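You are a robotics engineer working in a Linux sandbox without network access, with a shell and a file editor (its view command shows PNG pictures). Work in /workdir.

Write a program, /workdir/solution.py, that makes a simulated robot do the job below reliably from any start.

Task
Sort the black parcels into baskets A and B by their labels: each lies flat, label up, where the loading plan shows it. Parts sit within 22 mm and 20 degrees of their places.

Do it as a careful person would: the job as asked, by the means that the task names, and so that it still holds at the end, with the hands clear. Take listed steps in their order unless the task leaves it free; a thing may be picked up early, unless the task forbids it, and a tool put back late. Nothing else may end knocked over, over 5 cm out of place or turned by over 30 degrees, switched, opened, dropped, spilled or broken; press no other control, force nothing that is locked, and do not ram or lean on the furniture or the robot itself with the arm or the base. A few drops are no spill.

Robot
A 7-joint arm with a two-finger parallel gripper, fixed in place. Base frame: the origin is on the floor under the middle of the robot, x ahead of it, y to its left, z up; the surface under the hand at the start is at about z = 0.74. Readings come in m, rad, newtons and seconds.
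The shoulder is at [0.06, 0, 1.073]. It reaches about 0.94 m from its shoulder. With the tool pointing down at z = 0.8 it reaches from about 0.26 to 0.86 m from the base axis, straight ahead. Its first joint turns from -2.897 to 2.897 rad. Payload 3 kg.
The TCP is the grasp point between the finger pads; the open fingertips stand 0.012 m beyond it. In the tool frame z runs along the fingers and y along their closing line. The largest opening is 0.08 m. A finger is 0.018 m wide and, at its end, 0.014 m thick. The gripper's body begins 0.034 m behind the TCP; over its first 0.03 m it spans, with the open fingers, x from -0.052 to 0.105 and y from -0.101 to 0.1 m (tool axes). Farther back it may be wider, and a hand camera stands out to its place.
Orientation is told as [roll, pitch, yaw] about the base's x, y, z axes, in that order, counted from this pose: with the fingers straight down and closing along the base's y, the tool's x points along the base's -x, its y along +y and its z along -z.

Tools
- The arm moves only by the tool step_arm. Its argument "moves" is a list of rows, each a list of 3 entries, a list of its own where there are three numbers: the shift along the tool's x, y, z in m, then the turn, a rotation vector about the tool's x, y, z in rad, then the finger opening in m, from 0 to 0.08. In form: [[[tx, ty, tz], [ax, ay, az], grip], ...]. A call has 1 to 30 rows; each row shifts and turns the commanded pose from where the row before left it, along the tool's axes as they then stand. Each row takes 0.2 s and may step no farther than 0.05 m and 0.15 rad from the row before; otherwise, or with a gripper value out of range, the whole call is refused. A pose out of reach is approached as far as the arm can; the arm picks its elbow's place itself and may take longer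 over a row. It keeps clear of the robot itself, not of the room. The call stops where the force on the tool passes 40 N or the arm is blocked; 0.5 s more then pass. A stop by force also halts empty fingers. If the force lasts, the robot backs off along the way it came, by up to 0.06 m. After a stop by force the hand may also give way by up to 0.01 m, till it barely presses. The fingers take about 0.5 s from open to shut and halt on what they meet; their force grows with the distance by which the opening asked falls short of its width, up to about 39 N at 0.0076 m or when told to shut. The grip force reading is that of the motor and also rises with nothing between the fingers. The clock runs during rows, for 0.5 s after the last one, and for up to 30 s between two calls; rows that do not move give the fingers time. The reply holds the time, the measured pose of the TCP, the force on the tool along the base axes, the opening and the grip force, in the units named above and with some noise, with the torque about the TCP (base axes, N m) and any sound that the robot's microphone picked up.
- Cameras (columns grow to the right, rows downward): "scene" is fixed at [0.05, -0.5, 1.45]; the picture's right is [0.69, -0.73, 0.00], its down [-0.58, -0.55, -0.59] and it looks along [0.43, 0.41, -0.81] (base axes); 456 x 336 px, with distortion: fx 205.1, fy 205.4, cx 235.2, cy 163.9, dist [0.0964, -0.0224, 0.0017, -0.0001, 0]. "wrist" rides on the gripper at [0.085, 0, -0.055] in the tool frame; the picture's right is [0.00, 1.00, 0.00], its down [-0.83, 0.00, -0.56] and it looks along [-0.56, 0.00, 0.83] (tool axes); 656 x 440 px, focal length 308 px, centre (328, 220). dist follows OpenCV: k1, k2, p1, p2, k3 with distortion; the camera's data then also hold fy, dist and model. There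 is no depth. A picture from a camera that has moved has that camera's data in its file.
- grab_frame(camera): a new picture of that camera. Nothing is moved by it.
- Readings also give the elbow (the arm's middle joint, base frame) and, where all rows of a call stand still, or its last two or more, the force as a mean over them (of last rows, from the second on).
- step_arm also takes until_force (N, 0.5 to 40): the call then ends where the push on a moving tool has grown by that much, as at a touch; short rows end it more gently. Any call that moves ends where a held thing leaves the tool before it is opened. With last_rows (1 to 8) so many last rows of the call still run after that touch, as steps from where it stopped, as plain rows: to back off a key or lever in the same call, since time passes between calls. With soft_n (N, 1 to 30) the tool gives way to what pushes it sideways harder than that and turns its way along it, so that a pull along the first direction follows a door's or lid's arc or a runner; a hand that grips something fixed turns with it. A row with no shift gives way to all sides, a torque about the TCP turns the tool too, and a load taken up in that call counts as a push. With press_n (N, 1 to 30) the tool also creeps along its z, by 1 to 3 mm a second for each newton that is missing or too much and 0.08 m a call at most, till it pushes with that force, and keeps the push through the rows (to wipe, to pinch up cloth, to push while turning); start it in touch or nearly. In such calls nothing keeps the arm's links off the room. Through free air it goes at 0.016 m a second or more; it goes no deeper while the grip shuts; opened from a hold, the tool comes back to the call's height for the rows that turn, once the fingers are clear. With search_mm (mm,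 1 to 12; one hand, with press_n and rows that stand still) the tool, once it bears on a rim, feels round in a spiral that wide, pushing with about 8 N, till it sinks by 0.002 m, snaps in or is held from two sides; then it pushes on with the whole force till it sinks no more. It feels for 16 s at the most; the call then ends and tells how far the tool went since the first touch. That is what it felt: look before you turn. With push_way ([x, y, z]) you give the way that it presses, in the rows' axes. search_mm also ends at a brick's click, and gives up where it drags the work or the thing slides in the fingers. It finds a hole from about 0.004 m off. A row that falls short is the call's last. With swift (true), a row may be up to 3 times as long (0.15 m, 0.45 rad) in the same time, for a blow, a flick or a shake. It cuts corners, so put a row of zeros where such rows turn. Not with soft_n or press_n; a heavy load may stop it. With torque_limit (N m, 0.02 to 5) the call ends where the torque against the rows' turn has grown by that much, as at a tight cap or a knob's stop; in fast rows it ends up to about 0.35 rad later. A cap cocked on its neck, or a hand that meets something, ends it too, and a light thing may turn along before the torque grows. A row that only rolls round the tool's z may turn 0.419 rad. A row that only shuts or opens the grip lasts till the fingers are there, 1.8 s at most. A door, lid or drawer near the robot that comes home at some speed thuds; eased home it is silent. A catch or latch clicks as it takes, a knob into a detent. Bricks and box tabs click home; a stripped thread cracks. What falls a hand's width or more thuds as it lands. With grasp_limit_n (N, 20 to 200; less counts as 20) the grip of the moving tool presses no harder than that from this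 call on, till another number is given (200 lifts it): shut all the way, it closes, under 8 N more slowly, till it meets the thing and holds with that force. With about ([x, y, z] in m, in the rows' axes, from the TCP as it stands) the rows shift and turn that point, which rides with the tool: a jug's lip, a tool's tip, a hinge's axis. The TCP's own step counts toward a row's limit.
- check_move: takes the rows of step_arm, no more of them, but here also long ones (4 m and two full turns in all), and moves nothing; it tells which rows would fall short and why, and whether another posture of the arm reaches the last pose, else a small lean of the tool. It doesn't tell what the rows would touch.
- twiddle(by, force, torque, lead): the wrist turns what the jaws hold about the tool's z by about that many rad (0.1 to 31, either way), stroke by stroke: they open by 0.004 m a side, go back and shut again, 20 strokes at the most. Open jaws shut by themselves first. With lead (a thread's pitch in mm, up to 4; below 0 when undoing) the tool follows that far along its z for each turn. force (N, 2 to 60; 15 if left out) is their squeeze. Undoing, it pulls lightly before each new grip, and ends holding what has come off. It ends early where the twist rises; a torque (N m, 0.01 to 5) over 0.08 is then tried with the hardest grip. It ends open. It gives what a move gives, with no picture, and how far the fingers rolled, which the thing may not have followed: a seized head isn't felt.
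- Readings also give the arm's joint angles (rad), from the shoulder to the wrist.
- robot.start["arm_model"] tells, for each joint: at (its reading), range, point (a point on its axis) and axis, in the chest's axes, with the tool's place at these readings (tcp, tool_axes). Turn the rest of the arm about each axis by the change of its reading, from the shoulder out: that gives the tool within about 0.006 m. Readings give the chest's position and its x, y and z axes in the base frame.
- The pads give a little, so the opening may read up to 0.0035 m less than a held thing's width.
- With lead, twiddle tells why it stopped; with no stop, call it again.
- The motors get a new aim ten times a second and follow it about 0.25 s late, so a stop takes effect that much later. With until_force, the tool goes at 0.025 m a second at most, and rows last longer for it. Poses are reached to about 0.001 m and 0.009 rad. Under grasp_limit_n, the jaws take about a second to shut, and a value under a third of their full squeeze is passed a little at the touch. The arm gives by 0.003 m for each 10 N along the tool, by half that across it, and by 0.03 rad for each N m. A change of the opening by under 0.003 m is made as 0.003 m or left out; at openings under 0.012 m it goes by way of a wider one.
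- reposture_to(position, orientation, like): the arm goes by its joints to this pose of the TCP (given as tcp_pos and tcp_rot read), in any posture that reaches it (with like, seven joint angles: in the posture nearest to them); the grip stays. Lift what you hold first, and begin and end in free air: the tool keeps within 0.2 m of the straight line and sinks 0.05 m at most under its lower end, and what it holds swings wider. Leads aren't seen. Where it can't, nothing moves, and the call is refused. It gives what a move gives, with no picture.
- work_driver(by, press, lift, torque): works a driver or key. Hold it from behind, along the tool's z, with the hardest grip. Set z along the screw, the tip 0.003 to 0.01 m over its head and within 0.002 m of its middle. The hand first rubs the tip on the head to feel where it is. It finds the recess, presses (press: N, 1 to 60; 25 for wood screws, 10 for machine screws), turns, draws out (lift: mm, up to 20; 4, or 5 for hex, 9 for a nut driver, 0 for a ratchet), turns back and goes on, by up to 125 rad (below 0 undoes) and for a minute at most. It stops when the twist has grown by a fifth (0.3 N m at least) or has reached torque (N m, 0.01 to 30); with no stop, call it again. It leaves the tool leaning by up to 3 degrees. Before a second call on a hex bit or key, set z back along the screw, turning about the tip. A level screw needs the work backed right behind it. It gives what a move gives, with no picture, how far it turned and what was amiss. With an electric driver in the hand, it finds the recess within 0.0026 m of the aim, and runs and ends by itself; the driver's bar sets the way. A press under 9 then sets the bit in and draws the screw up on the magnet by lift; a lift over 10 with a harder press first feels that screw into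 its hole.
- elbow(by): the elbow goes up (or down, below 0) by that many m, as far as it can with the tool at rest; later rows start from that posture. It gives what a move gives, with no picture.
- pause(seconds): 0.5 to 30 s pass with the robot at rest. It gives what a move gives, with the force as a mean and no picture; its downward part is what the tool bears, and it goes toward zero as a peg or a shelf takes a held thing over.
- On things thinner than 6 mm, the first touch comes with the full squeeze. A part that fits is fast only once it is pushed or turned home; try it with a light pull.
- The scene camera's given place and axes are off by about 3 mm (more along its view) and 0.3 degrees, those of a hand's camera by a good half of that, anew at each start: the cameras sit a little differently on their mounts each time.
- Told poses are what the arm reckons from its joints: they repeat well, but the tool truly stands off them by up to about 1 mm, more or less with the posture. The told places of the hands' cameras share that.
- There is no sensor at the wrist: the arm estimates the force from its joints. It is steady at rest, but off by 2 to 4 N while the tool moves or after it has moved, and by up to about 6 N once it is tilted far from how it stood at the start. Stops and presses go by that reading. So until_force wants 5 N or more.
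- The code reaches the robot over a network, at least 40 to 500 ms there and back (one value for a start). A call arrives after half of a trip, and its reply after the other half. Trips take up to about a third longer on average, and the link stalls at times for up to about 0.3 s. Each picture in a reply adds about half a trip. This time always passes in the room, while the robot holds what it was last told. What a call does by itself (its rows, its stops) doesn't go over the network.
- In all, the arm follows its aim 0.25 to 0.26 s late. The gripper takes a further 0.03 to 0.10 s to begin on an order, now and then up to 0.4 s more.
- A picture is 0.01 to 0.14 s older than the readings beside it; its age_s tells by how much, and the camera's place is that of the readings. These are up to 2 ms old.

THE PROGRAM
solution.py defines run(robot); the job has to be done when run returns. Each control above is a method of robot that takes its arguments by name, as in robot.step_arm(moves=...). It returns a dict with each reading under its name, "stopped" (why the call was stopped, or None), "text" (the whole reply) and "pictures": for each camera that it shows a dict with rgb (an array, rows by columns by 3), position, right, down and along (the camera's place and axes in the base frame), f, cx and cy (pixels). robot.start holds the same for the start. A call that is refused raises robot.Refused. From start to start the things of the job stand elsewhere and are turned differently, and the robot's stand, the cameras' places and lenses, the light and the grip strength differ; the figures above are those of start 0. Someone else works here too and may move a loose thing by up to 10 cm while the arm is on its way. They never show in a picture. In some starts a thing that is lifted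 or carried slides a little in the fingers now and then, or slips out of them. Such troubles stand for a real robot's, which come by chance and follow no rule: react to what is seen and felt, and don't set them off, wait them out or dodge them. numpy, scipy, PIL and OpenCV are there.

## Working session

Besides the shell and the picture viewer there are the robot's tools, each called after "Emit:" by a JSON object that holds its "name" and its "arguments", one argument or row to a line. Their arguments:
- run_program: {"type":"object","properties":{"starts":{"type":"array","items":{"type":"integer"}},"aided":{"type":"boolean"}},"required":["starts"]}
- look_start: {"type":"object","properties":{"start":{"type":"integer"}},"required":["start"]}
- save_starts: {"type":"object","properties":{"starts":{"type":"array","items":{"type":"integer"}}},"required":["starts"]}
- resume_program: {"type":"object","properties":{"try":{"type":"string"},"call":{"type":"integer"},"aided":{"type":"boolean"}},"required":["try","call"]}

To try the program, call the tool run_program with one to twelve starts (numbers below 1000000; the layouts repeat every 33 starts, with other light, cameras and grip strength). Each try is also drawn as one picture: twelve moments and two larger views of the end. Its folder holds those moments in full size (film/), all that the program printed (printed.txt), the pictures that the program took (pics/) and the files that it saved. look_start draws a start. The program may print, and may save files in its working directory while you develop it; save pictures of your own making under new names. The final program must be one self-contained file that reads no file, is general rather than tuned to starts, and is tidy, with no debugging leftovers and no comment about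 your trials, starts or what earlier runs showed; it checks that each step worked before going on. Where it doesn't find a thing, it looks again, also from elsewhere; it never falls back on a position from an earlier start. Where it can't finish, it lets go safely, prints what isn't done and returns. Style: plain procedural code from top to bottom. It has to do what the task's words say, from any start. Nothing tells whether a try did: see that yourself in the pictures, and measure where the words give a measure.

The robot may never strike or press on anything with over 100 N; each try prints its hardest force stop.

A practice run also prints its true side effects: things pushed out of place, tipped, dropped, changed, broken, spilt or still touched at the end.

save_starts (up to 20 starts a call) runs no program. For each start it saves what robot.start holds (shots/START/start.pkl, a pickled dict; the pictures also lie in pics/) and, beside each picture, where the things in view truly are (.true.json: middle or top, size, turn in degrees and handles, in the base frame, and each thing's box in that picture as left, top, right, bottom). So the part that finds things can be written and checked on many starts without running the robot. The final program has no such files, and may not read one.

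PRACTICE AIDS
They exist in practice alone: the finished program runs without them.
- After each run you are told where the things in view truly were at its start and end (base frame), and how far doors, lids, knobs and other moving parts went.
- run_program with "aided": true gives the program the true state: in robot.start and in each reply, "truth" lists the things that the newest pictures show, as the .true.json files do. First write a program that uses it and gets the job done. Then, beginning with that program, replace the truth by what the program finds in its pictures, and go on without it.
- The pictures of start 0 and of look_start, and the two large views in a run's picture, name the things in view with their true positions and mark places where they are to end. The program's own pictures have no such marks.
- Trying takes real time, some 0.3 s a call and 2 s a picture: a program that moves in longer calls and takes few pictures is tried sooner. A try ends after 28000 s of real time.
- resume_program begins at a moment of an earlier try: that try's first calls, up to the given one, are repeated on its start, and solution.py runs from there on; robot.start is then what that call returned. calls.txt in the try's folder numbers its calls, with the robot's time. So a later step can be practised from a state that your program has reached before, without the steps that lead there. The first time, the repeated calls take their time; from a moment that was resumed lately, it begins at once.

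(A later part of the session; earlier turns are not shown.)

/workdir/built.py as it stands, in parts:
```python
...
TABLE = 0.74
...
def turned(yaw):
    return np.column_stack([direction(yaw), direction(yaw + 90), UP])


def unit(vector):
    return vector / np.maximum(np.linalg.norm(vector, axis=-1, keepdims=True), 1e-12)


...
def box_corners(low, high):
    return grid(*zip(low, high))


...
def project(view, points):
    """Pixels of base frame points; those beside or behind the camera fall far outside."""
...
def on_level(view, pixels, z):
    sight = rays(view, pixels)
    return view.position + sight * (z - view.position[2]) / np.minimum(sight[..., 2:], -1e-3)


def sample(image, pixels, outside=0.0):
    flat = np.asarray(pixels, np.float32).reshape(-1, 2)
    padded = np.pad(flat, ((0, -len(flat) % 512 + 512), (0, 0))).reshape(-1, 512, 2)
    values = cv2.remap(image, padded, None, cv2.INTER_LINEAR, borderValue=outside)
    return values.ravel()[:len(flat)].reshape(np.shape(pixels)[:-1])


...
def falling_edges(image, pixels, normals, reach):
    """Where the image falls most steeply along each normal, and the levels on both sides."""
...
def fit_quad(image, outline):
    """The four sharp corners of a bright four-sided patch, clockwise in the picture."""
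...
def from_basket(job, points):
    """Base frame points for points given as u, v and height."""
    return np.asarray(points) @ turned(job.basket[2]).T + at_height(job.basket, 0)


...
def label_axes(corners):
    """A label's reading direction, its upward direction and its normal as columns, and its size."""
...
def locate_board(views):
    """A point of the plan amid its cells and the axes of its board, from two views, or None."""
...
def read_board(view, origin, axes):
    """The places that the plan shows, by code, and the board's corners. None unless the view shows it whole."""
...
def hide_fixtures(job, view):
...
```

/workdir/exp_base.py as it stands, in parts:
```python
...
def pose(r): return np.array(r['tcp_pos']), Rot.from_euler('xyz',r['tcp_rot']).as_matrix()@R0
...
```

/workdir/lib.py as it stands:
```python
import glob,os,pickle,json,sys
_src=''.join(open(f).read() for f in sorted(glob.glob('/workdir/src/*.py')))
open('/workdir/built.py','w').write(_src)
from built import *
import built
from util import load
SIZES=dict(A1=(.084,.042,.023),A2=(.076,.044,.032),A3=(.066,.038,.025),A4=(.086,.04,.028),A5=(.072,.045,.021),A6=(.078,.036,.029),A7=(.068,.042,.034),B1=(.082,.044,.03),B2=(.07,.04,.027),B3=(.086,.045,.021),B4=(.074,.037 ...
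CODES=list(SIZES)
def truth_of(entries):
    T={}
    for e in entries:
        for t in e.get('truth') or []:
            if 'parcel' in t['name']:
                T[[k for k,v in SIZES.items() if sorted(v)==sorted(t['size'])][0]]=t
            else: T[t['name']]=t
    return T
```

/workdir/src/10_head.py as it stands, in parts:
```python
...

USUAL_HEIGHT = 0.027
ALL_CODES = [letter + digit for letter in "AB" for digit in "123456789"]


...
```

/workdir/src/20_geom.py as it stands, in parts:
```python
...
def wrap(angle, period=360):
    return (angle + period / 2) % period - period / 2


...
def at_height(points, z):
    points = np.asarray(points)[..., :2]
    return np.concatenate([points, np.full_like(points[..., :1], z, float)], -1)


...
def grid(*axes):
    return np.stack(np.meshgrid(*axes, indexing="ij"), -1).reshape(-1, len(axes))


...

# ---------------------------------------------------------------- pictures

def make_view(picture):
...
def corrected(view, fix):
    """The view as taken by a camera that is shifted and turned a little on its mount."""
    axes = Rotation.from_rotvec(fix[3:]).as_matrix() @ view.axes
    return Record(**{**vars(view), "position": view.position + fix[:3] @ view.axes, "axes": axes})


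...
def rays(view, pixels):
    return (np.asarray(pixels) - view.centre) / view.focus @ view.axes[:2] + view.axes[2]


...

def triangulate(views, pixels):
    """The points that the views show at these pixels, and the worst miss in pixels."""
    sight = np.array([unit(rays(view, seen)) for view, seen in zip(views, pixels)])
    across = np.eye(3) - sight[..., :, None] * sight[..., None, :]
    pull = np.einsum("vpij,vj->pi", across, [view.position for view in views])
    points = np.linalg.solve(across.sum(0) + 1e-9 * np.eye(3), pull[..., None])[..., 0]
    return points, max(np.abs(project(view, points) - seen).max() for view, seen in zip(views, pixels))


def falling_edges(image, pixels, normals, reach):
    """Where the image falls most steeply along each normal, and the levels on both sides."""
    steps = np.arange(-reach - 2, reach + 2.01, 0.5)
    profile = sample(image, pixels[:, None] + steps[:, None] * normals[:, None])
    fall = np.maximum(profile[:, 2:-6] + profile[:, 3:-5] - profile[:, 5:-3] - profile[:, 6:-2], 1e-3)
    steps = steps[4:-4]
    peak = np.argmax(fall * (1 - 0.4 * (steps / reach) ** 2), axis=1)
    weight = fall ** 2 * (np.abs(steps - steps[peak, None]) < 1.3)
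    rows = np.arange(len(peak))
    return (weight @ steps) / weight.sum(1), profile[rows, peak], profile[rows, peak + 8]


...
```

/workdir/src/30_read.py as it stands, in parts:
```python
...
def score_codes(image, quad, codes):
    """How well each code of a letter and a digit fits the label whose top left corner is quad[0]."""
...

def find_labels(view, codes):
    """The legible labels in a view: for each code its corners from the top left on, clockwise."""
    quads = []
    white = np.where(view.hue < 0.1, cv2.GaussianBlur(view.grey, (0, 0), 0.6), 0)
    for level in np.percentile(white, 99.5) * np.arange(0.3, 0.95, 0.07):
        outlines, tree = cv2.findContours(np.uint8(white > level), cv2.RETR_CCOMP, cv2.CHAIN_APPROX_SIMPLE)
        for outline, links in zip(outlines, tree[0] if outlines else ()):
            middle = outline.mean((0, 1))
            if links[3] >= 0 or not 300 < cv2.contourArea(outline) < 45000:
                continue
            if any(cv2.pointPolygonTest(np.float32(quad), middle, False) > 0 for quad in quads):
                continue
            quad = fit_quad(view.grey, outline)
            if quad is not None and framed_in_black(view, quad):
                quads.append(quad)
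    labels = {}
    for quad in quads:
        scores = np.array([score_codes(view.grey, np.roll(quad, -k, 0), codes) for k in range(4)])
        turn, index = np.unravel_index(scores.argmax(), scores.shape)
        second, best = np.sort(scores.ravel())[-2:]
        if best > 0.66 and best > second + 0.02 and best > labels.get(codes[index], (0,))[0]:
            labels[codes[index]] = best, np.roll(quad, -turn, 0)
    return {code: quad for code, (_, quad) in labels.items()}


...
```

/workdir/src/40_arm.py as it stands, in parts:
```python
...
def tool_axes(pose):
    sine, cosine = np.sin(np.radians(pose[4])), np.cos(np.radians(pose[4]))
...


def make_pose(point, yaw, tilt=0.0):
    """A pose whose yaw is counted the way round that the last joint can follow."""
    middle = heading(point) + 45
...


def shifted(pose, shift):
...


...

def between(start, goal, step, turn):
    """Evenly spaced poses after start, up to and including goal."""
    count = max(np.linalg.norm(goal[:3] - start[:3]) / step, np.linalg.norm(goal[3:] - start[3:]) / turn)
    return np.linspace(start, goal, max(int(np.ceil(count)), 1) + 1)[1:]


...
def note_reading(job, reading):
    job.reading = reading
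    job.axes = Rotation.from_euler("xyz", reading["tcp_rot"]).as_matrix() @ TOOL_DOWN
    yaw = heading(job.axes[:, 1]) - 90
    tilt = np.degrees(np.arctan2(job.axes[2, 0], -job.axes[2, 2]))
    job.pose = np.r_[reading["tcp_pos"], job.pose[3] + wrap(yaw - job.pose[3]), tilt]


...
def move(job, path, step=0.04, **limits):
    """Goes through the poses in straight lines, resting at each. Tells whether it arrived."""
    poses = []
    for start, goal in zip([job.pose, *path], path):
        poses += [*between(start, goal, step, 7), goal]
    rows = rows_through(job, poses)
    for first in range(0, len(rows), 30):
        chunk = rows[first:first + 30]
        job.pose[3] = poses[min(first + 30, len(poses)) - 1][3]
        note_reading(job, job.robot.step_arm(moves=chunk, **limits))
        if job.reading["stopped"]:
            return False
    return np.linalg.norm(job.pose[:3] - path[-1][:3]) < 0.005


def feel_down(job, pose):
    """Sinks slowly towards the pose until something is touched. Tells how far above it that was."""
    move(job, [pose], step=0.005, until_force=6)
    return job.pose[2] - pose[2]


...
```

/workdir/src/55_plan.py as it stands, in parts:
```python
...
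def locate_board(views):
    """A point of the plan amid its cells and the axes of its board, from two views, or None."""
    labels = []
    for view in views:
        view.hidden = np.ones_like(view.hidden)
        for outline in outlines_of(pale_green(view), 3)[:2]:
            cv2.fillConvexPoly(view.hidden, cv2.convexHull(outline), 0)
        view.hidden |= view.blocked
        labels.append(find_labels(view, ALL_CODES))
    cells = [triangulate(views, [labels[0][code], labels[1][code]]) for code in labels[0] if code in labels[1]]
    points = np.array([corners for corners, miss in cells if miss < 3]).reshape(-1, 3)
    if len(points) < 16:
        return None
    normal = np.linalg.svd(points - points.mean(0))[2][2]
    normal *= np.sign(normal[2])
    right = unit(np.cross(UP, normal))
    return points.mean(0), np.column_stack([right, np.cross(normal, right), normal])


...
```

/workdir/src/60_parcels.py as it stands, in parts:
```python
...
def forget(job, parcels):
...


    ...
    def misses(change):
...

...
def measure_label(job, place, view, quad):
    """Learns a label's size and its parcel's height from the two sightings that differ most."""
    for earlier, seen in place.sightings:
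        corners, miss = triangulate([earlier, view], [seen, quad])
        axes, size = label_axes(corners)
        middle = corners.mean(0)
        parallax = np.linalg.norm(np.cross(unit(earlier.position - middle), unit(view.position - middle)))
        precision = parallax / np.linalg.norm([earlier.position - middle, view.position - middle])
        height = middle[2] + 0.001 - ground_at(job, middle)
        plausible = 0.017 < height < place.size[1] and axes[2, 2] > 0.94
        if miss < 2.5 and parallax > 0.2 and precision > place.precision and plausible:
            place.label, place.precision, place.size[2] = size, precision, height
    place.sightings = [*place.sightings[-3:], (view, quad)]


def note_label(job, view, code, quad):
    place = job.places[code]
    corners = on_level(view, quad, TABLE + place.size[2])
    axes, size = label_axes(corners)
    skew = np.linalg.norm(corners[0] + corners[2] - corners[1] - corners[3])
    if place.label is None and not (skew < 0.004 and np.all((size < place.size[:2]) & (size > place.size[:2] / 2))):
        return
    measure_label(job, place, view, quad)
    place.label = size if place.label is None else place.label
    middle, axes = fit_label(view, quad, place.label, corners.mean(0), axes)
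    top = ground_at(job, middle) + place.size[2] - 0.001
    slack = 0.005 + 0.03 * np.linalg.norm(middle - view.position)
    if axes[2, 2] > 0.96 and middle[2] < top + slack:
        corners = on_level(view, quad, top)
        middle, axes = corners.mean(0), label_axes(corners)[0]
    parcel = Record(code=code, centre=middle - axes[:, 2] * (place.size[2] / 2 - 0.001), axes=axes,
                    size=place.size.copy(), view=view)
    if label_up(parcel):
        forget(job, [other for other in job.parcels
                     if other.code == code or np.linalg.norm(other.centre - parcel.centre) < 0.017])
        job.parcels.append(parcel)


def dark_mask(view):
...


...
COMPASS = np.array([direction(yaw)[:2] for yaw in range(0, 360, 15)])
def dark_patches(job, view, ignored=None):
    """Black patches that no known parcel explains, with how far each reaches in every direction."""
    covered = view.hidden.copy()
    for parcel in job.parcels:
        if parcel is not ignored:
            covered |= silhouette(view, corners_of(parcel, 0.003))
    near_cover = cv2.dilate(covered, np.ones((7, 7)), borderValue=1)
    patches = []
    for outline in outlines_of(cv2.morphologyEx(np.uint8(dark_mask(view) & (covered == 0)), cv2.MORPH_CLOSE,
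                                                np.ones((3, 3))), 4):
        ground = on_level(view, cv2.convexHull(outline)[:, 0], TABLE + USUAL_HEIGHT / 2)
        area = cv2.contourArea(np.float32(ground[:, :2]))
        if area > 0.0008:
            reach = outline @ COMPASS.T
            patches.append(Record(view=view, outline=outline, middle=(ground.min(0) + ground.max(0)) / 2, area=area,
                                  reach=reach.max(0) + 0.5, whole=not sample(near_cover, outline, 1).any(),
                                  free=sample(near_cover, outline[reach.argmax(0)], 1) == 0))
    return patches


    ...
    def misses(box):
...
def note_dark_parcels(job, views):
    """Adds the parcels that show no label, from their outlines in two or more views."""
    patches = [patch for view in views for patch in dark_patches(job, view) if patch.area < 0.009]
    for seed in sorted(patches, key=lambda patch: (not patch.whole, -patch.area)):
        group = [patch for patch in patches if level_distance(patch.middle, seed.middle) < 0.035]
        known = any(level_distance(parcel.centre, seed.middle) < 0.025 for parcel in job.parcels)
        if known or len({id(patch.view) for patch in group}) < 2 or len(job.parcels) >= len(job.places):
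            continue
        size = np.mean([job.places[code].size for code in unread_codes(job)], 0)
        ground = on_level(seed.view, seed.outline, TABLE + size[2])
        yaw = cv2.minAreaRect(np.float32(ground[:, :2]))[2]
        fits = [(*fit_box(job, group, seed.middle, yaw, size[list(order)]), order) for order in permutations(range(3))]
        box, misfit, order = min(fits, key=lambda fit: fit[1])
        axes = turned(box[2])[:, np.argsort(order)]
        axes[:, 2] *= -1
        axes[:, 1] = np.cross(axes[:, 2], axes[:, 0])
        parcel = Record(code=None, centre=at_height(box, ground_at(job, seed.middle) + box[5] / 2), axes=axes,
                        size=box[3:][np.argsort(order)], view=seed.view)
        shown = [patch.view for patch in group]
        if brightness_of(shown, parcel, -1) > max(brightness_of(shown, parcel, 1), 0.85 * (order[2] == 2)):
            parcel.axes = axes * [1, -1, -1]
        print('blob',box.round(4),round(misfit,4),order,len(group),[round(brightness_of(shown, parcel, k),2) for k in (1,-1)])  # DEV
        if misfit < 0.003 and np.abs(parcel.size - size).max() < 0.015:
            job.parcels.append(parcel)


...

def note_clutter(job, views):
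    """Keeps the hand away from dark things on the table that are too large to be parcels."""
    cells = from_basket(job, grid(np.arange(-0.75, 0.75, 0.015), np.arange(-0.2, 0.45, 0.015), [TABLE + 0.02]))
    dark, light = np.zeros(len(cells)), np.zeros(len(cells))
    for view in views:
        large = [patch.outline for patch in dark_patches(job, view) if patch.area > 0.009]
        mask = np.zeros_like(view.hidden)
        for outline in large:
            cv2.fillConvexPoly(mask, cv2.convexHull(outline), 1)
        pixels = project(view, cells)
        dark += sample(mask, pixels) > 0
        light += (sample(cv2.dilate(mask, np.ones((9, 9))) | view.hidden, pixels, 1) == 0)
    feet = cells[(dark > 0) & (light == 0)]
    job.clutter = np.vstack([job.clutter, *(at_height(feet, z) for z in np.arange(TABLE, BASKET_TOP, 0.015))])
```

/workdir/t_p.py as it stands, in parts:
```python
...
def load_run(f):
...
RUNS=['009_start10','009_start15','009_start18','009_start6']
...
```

View /workdir/v/a.png

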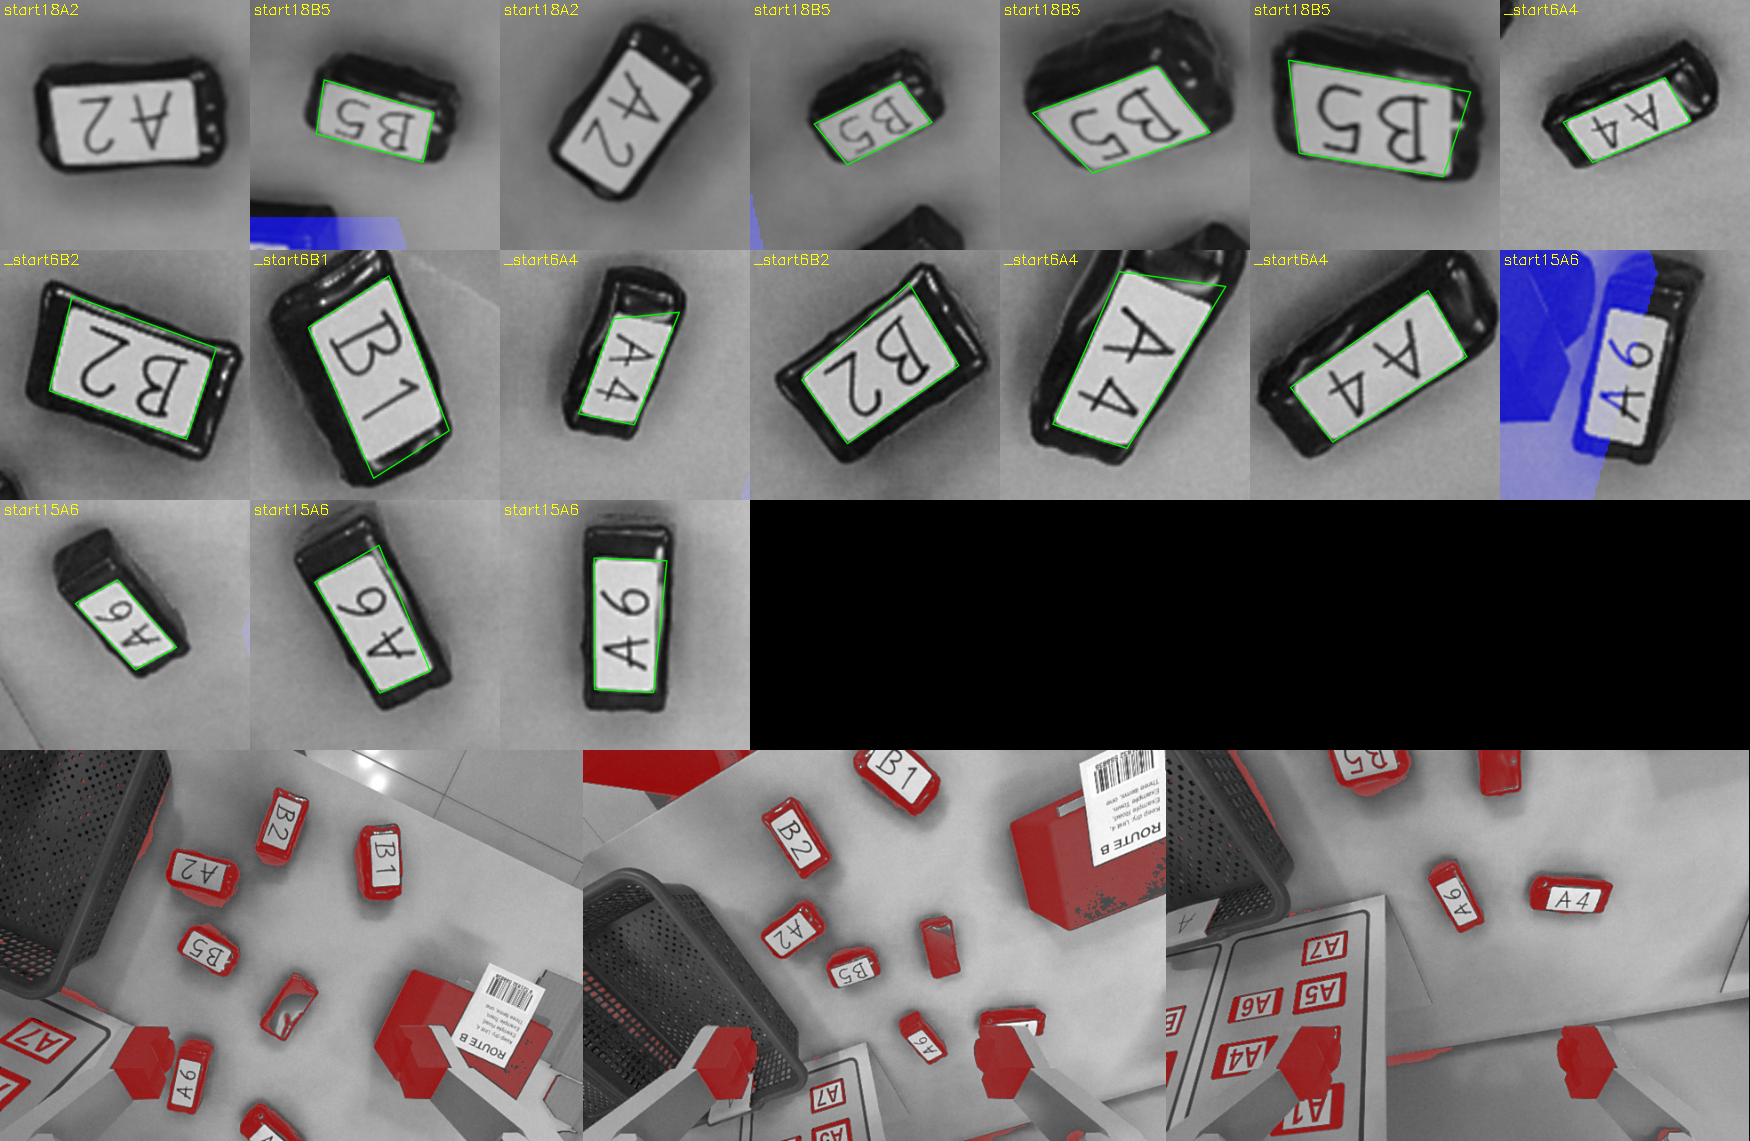

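```bash
cd /workdir && python3 - <<'E'
p='/workdir/src/30_read.py'
s=open(p).read()
s=s[:s.index("def find_labels")]+'''def edge_quality(view, quad):
    """How much of a quad's edge is a sharp step from plain paper to something darker, mostly black."""
    sides = np.roll(quad, -1, 0) - quad
    points = (quad + np.linspace(0.06, 0.94, 12)[:, None, None] * sides).reshape(-1, 2)
    normals = np.tile(unit(sides)[:, ::-1] * [1, -1], (12, 1))
    if sample(view.hidden, points + 2 * normals, 1).any():
        return 0.0
    shift, paper, frame = falling_edges(view.grey, points, normals, 2.0)
    if np.mean(frame < 0.55 * paper) < 0.5:
        return 0.0
    plain = np.clip(1.3 - 4 * np.abs(sample(view.grey, points - 3.5 * normals) / np.median(paper) - 1), 0, 1)
    return np.mean(np.clip(1.2 - np.abs(shift) / 2, 0, 1) * (frame < 0.9 * paper) * (0.3 + 0.7 * plain))


def find_labels(view, codes):
    """The legible labels in a view: for each code its corners from the top left on, clockwise."""
    quads = []
    white = np.where(view.hue < 0.1, cv2.GaussianBlur(view.grey, (0, 0), 0.6), 0)
    for level in np.percentile(white, 99.5) * np.arange(0.25, 0.95, 0.07):
        mask = cv2.morphologyEx(np.uint8(white > level), cv2.MORPH_OPEN, np.ones((2, 2)))
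        outlines, tree = cv2.findContours(mask, cv2.RETR_CCOMP, cv2.CHAIN_APPROX_SIMPLE)
        for outline, links in zip(outlines, tree[0] if outlines else ()):
            quad = fit_quad(view.grey, outline) if links[3] < 0 and 300 < cv2.contourArea(outline) < 45000 else None
            if quad is not None:
                quads.append((edge_quality(view, quad), quad))
    labels, taken = {}, []
    for quality, quad in sorted(quads, key=lambda entry: -entry[0]):
        if quality < 0.7 or any(cv2.pointPolygonTest(np.float32(other), quad.mean(0), False) > 0 for other in taken):
            continue
        scores = np.array([score_codes(view.grey, np.roll(quad, -k, 0), codes) for k in range(4)])
        turn, index = np.unravel_index(scores.argmax(), scores.shape)
        second, best = np.sort(scores.ravel())[-2:]
        DEBUG.append((quality,codes[index],best,best-second,quad))  # DEV
        if best > 0.66:
            taken.append(quad)
        if best > max(0.66, second + 0.02, labels.get(codes[index], (0,))[0]):
            labels[codes[index]] = best, np.roll(quad, -turn, 0)
    return {code: quad for code, (_, quad) in labels.items()}

DEBUG=[]  # DEV
'''
open(p,'w').write(s)
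E
cat > t_s.py <<'E'
from t_p import *
for f in RUNS:
    job,V,T=load_run(f)
    PV=[v for v in V if v.tag=='plan']; b=locate_board(PV); job.places,job.board=read_board(PV[0],*b)
    for v in V:
        if v.tag!='side': continue
        hide_fixtures(job,v); DEBUG.clear(); t=time.time(); L=find_labels(v,CODES); t=time.time()-t
        out=[]
        for q,c,b,m,quad in DEBUG:
            true=min(CODES,key=lambda k:np.linalg.norm(project(v,np.array(T[k]['centre'])+[0,0,.013])-quad.mean(0)))
            P=on_level(v,L.get(c,quad),TABLE+SIZES[true][2]-.001); sz=label_axes(P)[1]*1e3
            out.append(f'{c}{"" if c==true else "!="+true} q{q:.2f} {b:.2f}/{m:.2f} {sz[0]:.0f}x{sz[1]:.0f} k{np.linalg.norm(P[0]+P[2]-P[1]-P[3])*1e3:.1f}')
        miss=[c for c in CODES if T[c]['tilt']==0 and c not in L and not sample(v.hidden,project(v,T[c]['centre']+box_corners(-np.array(SIZES[c])/2,np.array(SIZES[c])/2)@turned(T[c]['yaw']).T),1).any()]
        print(f[-7:],f'{t:.1f}',' | '.join(out),'MISS '+str(miss) if miss else '')
E
python3 t_s.py
```

```text
start10 0.2 A1 q0.98 0.90/0.17 55x28 k0.2 | B6 q0.97 0.83/0.07 55x29 k0.3 | A5 q0.96 0.90/0.09 53x30 k1.7 | B3 q0.96 0.78/0.09 55x30 k0.3 
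start10 0.2 A5 q0.99 0.89/0.08 52x30 k0.1 | A1 q0.98 0.89/0.16 55x29 k0.3 | B6 q0.97 0.83/0.07 55x29 k0.5 | B3 q0.95 0.78/0.10 55x30 k0.4 | A7 q0.86 0.89/0.13 50x28 k0.9 
start10 0.1 A1 q1.00 0.90/0.18 55x28 k0.2 | A7 q0.92 0.87/0.16 50x28 k0.3 
start10 0.1 A1 q0.99 0.90/0.18 55x28 k0.1 | A7 q0.97 0.87/0.16 49x28 k0.6 
start10 0.2 B2 q1.00 0.91/0.25 51x27 k0.4 | A2 q0.96 0.91/0.26 54x30 k0.3 | A4 q0.93 0.88/0.24 54x27 k1.3 | B1 q0.91 0.86/0.27 55x29 k0.4 | B5 q0.85 0.85/0.09 48x28 k0.1 
start10 0.2 B1 q0.97 0.86/0.28 54x29 k0.1 | A2 q0.97 0.92/0.26 54x30 k0.1 | A4 q0.96 0.88/0.22 54x27 k0.1 | B2 q0.93 0.90/0.25 51x27 k0.5 | A6 q0.88 0.82/0.06 55x24 k0.8 | B5 q0.81 0.81/0.09 48x28 k0.6 
start10 0.2 A4 q0.98 0.88/0.25 54x27 k0.2 | B5 q0.88 0.85/0.10 47x27 k0.9 | A6 q0.84 0.82/0.08 55x24 k0.9 
start10 0.1 A4 q0.96 0.89/0.23 54x27 k0.3 | B1 q0.96 0.87/0.28 54x29 k0.8 | B5 q0.92 0.86/0.09 48x27 k0.1 | A6 q0.91 0.82/0.07 55x24 k0.2 
start15 0.1 A5 q0.97 0.88/0.07 53x30 k0.1 | B6 q0.97 0.82/0.07 55x29 k0.2 | B3 q0.97 0.79/0.10 55x30 k0.4 
start15 0.1 A5 q0.99 0.88/0.08 53x30 k0.7 | B6 q0.97 0.82/0.07 55x29 k0.2 | A1 q0.92 0.88/0.17 55x29 k0.9 | B3 q0.91 0.77/0.09 55x30 k0.1 | A7 q0.89 0.78/0.13 49x28 k0.9 
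start15 0.2 B3 q0.99 0.80/0.10 55x30 k0.1 | A1 q0.97 0.89/0.17 55x29 k0.1 | A7 q0.96 0.85/0.15 50x28 k0.4 
start15 0.1 B3 q0.99 0.79/0.10 55x30 k0.1 | A7 q0.98 0.84/0.15 50x29 k0.5 | A1 q0.97 0.92/0.18 55x29 k0.5 
start15 0.1 B1 q0.99 0.87/0.28 54x30 k0.3 | A2 q0.95 0.91/0.24 55x30 k0.1 | B2 q0.92 0.90/0.25 51x27 k0.4 | B5 q0.88 0.85/0.09 49x28 k1.5 
start15 0.1 A2 q0.99 0.91/0.26 55x30 k0.4 | B2 q0.93 0.89/0.25 51x27 k0.4 | A6 q0.91 0.81/0.05 55x25 k0.7 | B5 q0.89 0.84/0.08 48x27 k0.6 
start15 0.1 A4 q0.95 0.88/0.19 55x27 k0.6 | A6 q0.94 0.85/0.07 55x25 k0.9 
start15 0.1 A4 q0.95 0.89/0.22 55x28 k0.3 | A6 q0.89 0.75/0.05 55x27 k3.7 
start18 0.1 A7 q0.98 0.84/0.12 50x29 k0.2 | A5 q0.98 0.89/0.07 53x30 k0.3 | B3 q0.98 0.76/0.09 55x30 k0.2 | B6 q0.97 0.82/0.07 55x30 k0.2 
start18 0.1 B6 q0.98 0.82/0.07 55x30 k0.6 | B3 q0.97 0.77/0.11 55x30 k0.3 | A7 q0.95 0.79/0.14 50x29 k0.3 | A1 q0.94 0.86/0.20 55x29 k0.5 
start18 0.1 A1 q0.97 0.90/0.16 55x29 k0.3 | A7 q0.97 0.84/0.12 50x29 k0.2 
start18 0.1 B3 q1.00 0.76/0.10 55x30 k0.2 | A1 q0.98 0.90/0.17 55x29 k0.8 | A7 q0.97 0.83/0.12 50x29 k0.1 
start18 0.1 A2 q1.00 0.91/0.25 55x30 k0.1 | A4 q0.96 0.76/0.16 55x28 k0.5 | B1 q0.95 0.83/0.21 55x30 k0.4 | B5 q0.89 0.76/0.08 48x28 k1.8 
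start18 0.2 B2 q1.00 0.90/0.26 52x27 k0.4 | A2 q0.99 0.92/0.25 55x30 k0.5 | B1 q0.99 0.86/0.25 55x30 k0.7 | A4 q0.99 0.86/0.21 55x28 k0.5 | A6 q0.89 0.70/0.09 56x25 k0.6 | B5 q0.88 0.74/0.07 49x28 k1.9 
start18 0.1 B5 q0.86 0.82/0.11 48x28 k1.0 | A6 q0.86 0.70/0.06 56x25 k0.9 
start18 0.1 A4 q0.97 0.89/0.21 54x27 k0.6 | B5 q0.94 0.84/0.09 48x27 k0.2 | A6 q0.90 0.77/0.08 55x25 k0.7 
_start6 0.1 B3 q0.96 0.77/0.10 55x30 k0.1 | B6 q0.96 0.83/0.07 55x29 k0.3 | A5 q0.95 0.89/0.08 53x30 k0.5 
_start6 0.1 A5 q0.98 0.87/0.07 53x30 k0.1 | B6 q0.96 0.82/0.07 55x29 k0.2 | B3 q0.92 0.72/0.11 55x30 k0.5 | A7 q0.90 0.78/0.08 50x28 k0.0 
_start6 0.2 B3 q1.00 0.77/0.09 55x30 k0.1 | A1 q0.96 0.91/0.19 55x29 k0.6 | A7 q0.92 0.81/0.10 50x28 k0.5 
_start6 0.1 B3 q1.00 0.78/0.09 55x30 k0.2 | A1 q0.96 0.90/0.16 55x29 k0.7 | A7 q0.94 0.83/0.15 49x28 k0.4 
_start6 0.2 B1 q0.99 0.86/0.28 55x30 k0.4 | A2 q0.99 0.92/0.26 54x30 k0.2 | B2 q0.98 0.91/0.26 51x27 k0.1 | A4 q0.96 0.85/0.23 55x27 k1.4 | B5 q0.84 0.83/0.08 48x28 k1.1 
_start6 0.1 A2 q0.99 0.92/0.25 55x30 k0.3 | B2 q0.99 0.90/0.26 51x27 k0.2 | A4 q0.98 0.84/0.22 55x27 k1.1 | B5 q0.83 0.78/0.08 48x27 k0.5 MISS ['A6']
_start6 0.1 A4 q0.98 0.90/0.24 55x27 k0.6 | B5 q0.85 0.82/0.10 48x27 k0.8 MISS ['A6']
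_start6 0.1 A4 q0.98 0.90/0.24 55x27 k0.5 | A6 q0.92 0.83/0.07 55x24 k0.6 | B5 q0.90 0.85/0.08 48x28 k0.7 
```

```bash
cd /workdir && python3 - <<'E'
p='/workdir/src/30_read.py'
s=open(p).read()
s=s.replace('''    for level in np.percentile(white, 99.5) * np.arange(0.25, 0.95, 0.07):
        mask = cv2.morphologyEx(np.uint8(white > level), cv2.MORPH_OPEN, np.ones((2, 2)))
''','''    for level, thread in product(np.percentile(white, 99.5) * np.arange(0.25, 0.95, 0.07), (1, 3)):
        mask = cv2.morphologyEx(np.uint8(white > level), cv2.MORPH_OPEN, np.ones((thread, thread)))
''')
open(p,'w').write(s)
p='/workdir/src/20_geom.py'
s=open(p).read()
old=s[s.index('def triangulate'):s.index('def falling_edges')]
new='''def triangulate(views, pixels):
    """The points that the views show at these pixels, and by how much the worst line of sight misses."""
    sight = np.array([unit(rays(view, seen)) for view, seen in zip(views, pixels)])
    across = np.eye(3) - sight[..., :, None] * sight[..., None, :]
    eyes = np.array([view.position for view in views])
    pull = np.einsum("vpij,vj->pi", across, eyes)
    points = np.linalg.solve(across.sum(0) + 1e-9 * np.eye(3), pull[..., None])[..., 0]
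    return points, np.linalg.norm(np.cross(points - eyes[:, None], sight), axis=-1).max()


'''
s=s.replace(old,new)
s=s.replace('''# ---------------------------------------------------------------- pictures
''','''def changed(record, **fields):
    return Record(**{**vars(record), **fields})


# ---------------------------------------------------------------- pictures
''')
s=s.replace('''return Record(**{**vars(view), "position": view.position + fix[:3] @ view.axes, "axes": axes})''','''return changed(view, position=view.position + fix[:3] @ view.axes, axes=axes)''')
open(p,'w').write(s)
p='/workdir/src/55_plan.py'
s=open(p).read()
s=s.replace("if miss < 3]","if miss < 0.003]")
open(p,'w').write(s)
p='/workdir/src/60_parcels.py'
s=open(p).read()
s=s.replace("miss < 2.5 and","miss < 0.0015 and")
s=s.replace('''        forget(job, [other for other in job.parcels
                     if other.code == code or np.linalg.norm(other.centre - parcel.centre) < 0.017])
''','''        forget(job, [other for other in job.parcels if other.code == code
                     or np.linalg.norm(other.centre - parcel.centre) < (0.017 if other.code else 0.027)])
''')
old=s[s.index('def note_clutter'):]
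new='''def note_clutter(job, views):
    """Keeps the hand away from dark things on the table that are too large to be parcels."""
    cells = from_basket(job, grid(np.arange(-0.75, 0.75, 0.012), np.arange(-0.2, 0.45, 0.012), [TABLE + 0.02]))
    dark, light = np.zeros((2, len(cells)), bool)
    for view in views:
        large, unsure = np.zeros_like(view.hidden), np.uint8(dark_mask(view))
        for patch in dark_patches(job, view):
            hull = cv2.convexHull(patch.outline)
            cv2.fillConvexPoly(unsure, hull, 1)
            if patch.breadth > 0.09:
                cv2.fillConvexPoly(large, hull, 1)
        dark |= sample(large, project(view, cells)) > 0
        light |= sample(cv2.dilate(unsure, np.ones((5, 5))) | view.hidden, project(view, cells), 1) == 0
    feet = cells[dark & ~light]
    job.clutter = np.vstack([job.clutter, *(at_height(feet, z) for z in np.linspace(TABLE, CLUTTER_TOP, 7))])

'''
s=s.replace(old,new)
s=s.replace('''        area = cv2.contourArea(np.float32(ground[:, :2]))
        if area > 0.0008:
            reach = outline @ COMPASS.T
            patches.append(Record(view=view, outline=outline, middle=(ground.min(0) + ground.max(0)) / 2, area=area,
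                                  reach=reach.max(0) + 0.5, whole=not sample(near_cover, outline, 1).any(),
                                  free=sample(near_cover, outline[reach.argmax(0)], 1) == 0))
''','''        middle, sides, _ = cv2.minAreaRect(np.float32(ground[:, :2]))
        if min(sides) > 0.018 and max(sides) > 0.04:
            reach = outline @ COMPASS.T
            patches.append(Record(view=view, outline=outline, middle=at_height(middle, TABLE), breadth=min(sides),
                                  length=max(sides), reach=reach.max(0) + 0.5,
                                  whole=not sample(near_cover, outline, 1).any(),
                                  free=sample(near_cover, outline[reach.argmax(0)], 1) == 0))
''')
s=s.replace("if patch.area < 0.009]","if patch.length < 0.15]").replace("(not patch.whole, -patch.area)","(not patch.whole, -patch.breadth)")
open(p,'w').write(s)
p='/workdir/src/10_head.py'
s=open(p).read()
s=s.replace("USUAL_HEIGHT = 0.027\n","USUAL_HEIGHT = 0.027\nCLUTTER_TOP = TABLE + 0.08\n")
open(p,'w').write(s)

p='/workdir/src/40_arm.py'
s=open(p).read()
s=s.replace('''    job.pose = np.r_[reading["tcp_pos"], job.pose[3] + wrap(yaw - job.pose[3]), tilt]''','''    job.pose = make_pose(reading["tcp_pos"], yaw, tilt)''')
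s=s.replace('''        chunk = rows[first:first + 30]
        job.pose[3] = poses[min(first + 30, len(poses)) - 1][3]
        note_reading(job, job.robot.step_arm(moves=chunk, **limits))
''','''        note_reading(job, job.robot.step_arm(moves=rows[first:first + 30], **limits))
''')
s=s.replace('''def feel_down(job, pose):
    """Sinks slowly towards the pose until something is touched. Tells how far above it that was."""
    move(job, [pose], step=0.005, until_force=6)
    return job.pose[2] - pose[2]
''','''def feel_towards(job, pose):
    """Goes slowly towards the pose until something is touched. Tells how far was left to go."""
    move(job, [pose], step=0.005, until_force=6)
    return np.linalg.norm(job.pose[:3] - pose[:3])
''')
s=s.replace('''def between(start''','''def backed_off(pose, distance):
    return shifted(pose, -distance * tool_axes(pose)[:, 2])


def between(start''')
open(p,'w').write(s)
E
python3 t_q.py | grep -v '^   [AB]. ' 
```

```text
009_start10 2.2645139694213867
blob [ 0.6315  0.2328 22.2269  0.0643  0.0362  0.0223] 0.0008 (0, 1, 2) 4 [0.6, np.float32(0.3)]
blob [2.25000e-02 7.20200e-01 6.86205e+01 6.91000e-02 3.55000e-02 2.64000e-02] 0.002 (0, 1, 2) 2 [0.6, np.float32(0.47)]
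2.5552566051483154
   None A3 [-0.5  2.8 -1.9] -0.8 [-1.7 -1.8 -2.7] [ 0.  0. -1.] None None
   None B4 [-2.5  0.2  0.2] -0.4 [-4.9 -1.5  0.4] [ 0.  0. -1.] None None
009_start15 1.9530539512634277
blob [ 3.80000e-01 -3.16200e-01  8.38236e+01  3.60000e-02  6.49000e-02
  2.50000e-02] 0.001 (1, 0, 2) 2 [0.6, np.float32(0.29)]
blob [5.23700e-01 4.24200e-01 8.05009e+01 3.45000e-02 7.09000e-02 2.64000e-02] 0.0012 (1, 0, 2) 3 [0.6, np.float32(0.48)]
2.184340476989746
   None A3 [ 2.   0.8 -0.5] -0.2 [-1.1 -2.  -0. ] [ 0. -0. -1.] None None
   None B4 [0.7 1.2 0.2] -0.5 [-3.1 -2.5  0.4] [ 0. -0. -1.] None None
009_start18 2.055959701538086
blob [4.92600e-01 2.61200e-01 5.74312e+01 6.46000e-02 3.60000e-02 2.36000e-02] 0.0008 (0, 1, 2) 3 [0.6, np.float32(0.25)]
blob [-7.5600e-02  7.3930e-01  4.0994e+01  6.9700e-02  3.5700e-02  2.6800e-02] 0.0015 (0, 1, 2) 2 [0.6, np.float32(0.47)]
2.3052027225494385
   None A3 [-1.4  0.2 -1.2] 0.4 [-1.4 -2.  -1.4] [ 0.  0. -1.] None None
   None B4 [-1.6  0.3  0.4] -1.0 [-4.3 -1.3  0.8] [ 0.  0. -1.] None None
009_start6 2.066387414932251
blob [-0.0843  0.7497 10.3873  0.0705  0.0347  0.0265] 0.0016 (0, 1, 2) 2 [0.6, np.float32(0.51)]
blob [5.24700e-01 2.10800e-01 3.95162e+01 6.32000e-02 3.55000e-02 2.57000e-02] 0.001 (0, 1, 2) 2 [0.6, np.float32(0.3)]
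2.288611650466919
   None B4 [-1.3  0.7  0.2] -1.6 [-3.5 -2.3  0.5] [ 0.  0. -1.] None None
   None A3 [-0.3  0.8 -0.1] -0.5 [-2.8 -2.5  0.7] [ 0.  0. -1.] None None
```

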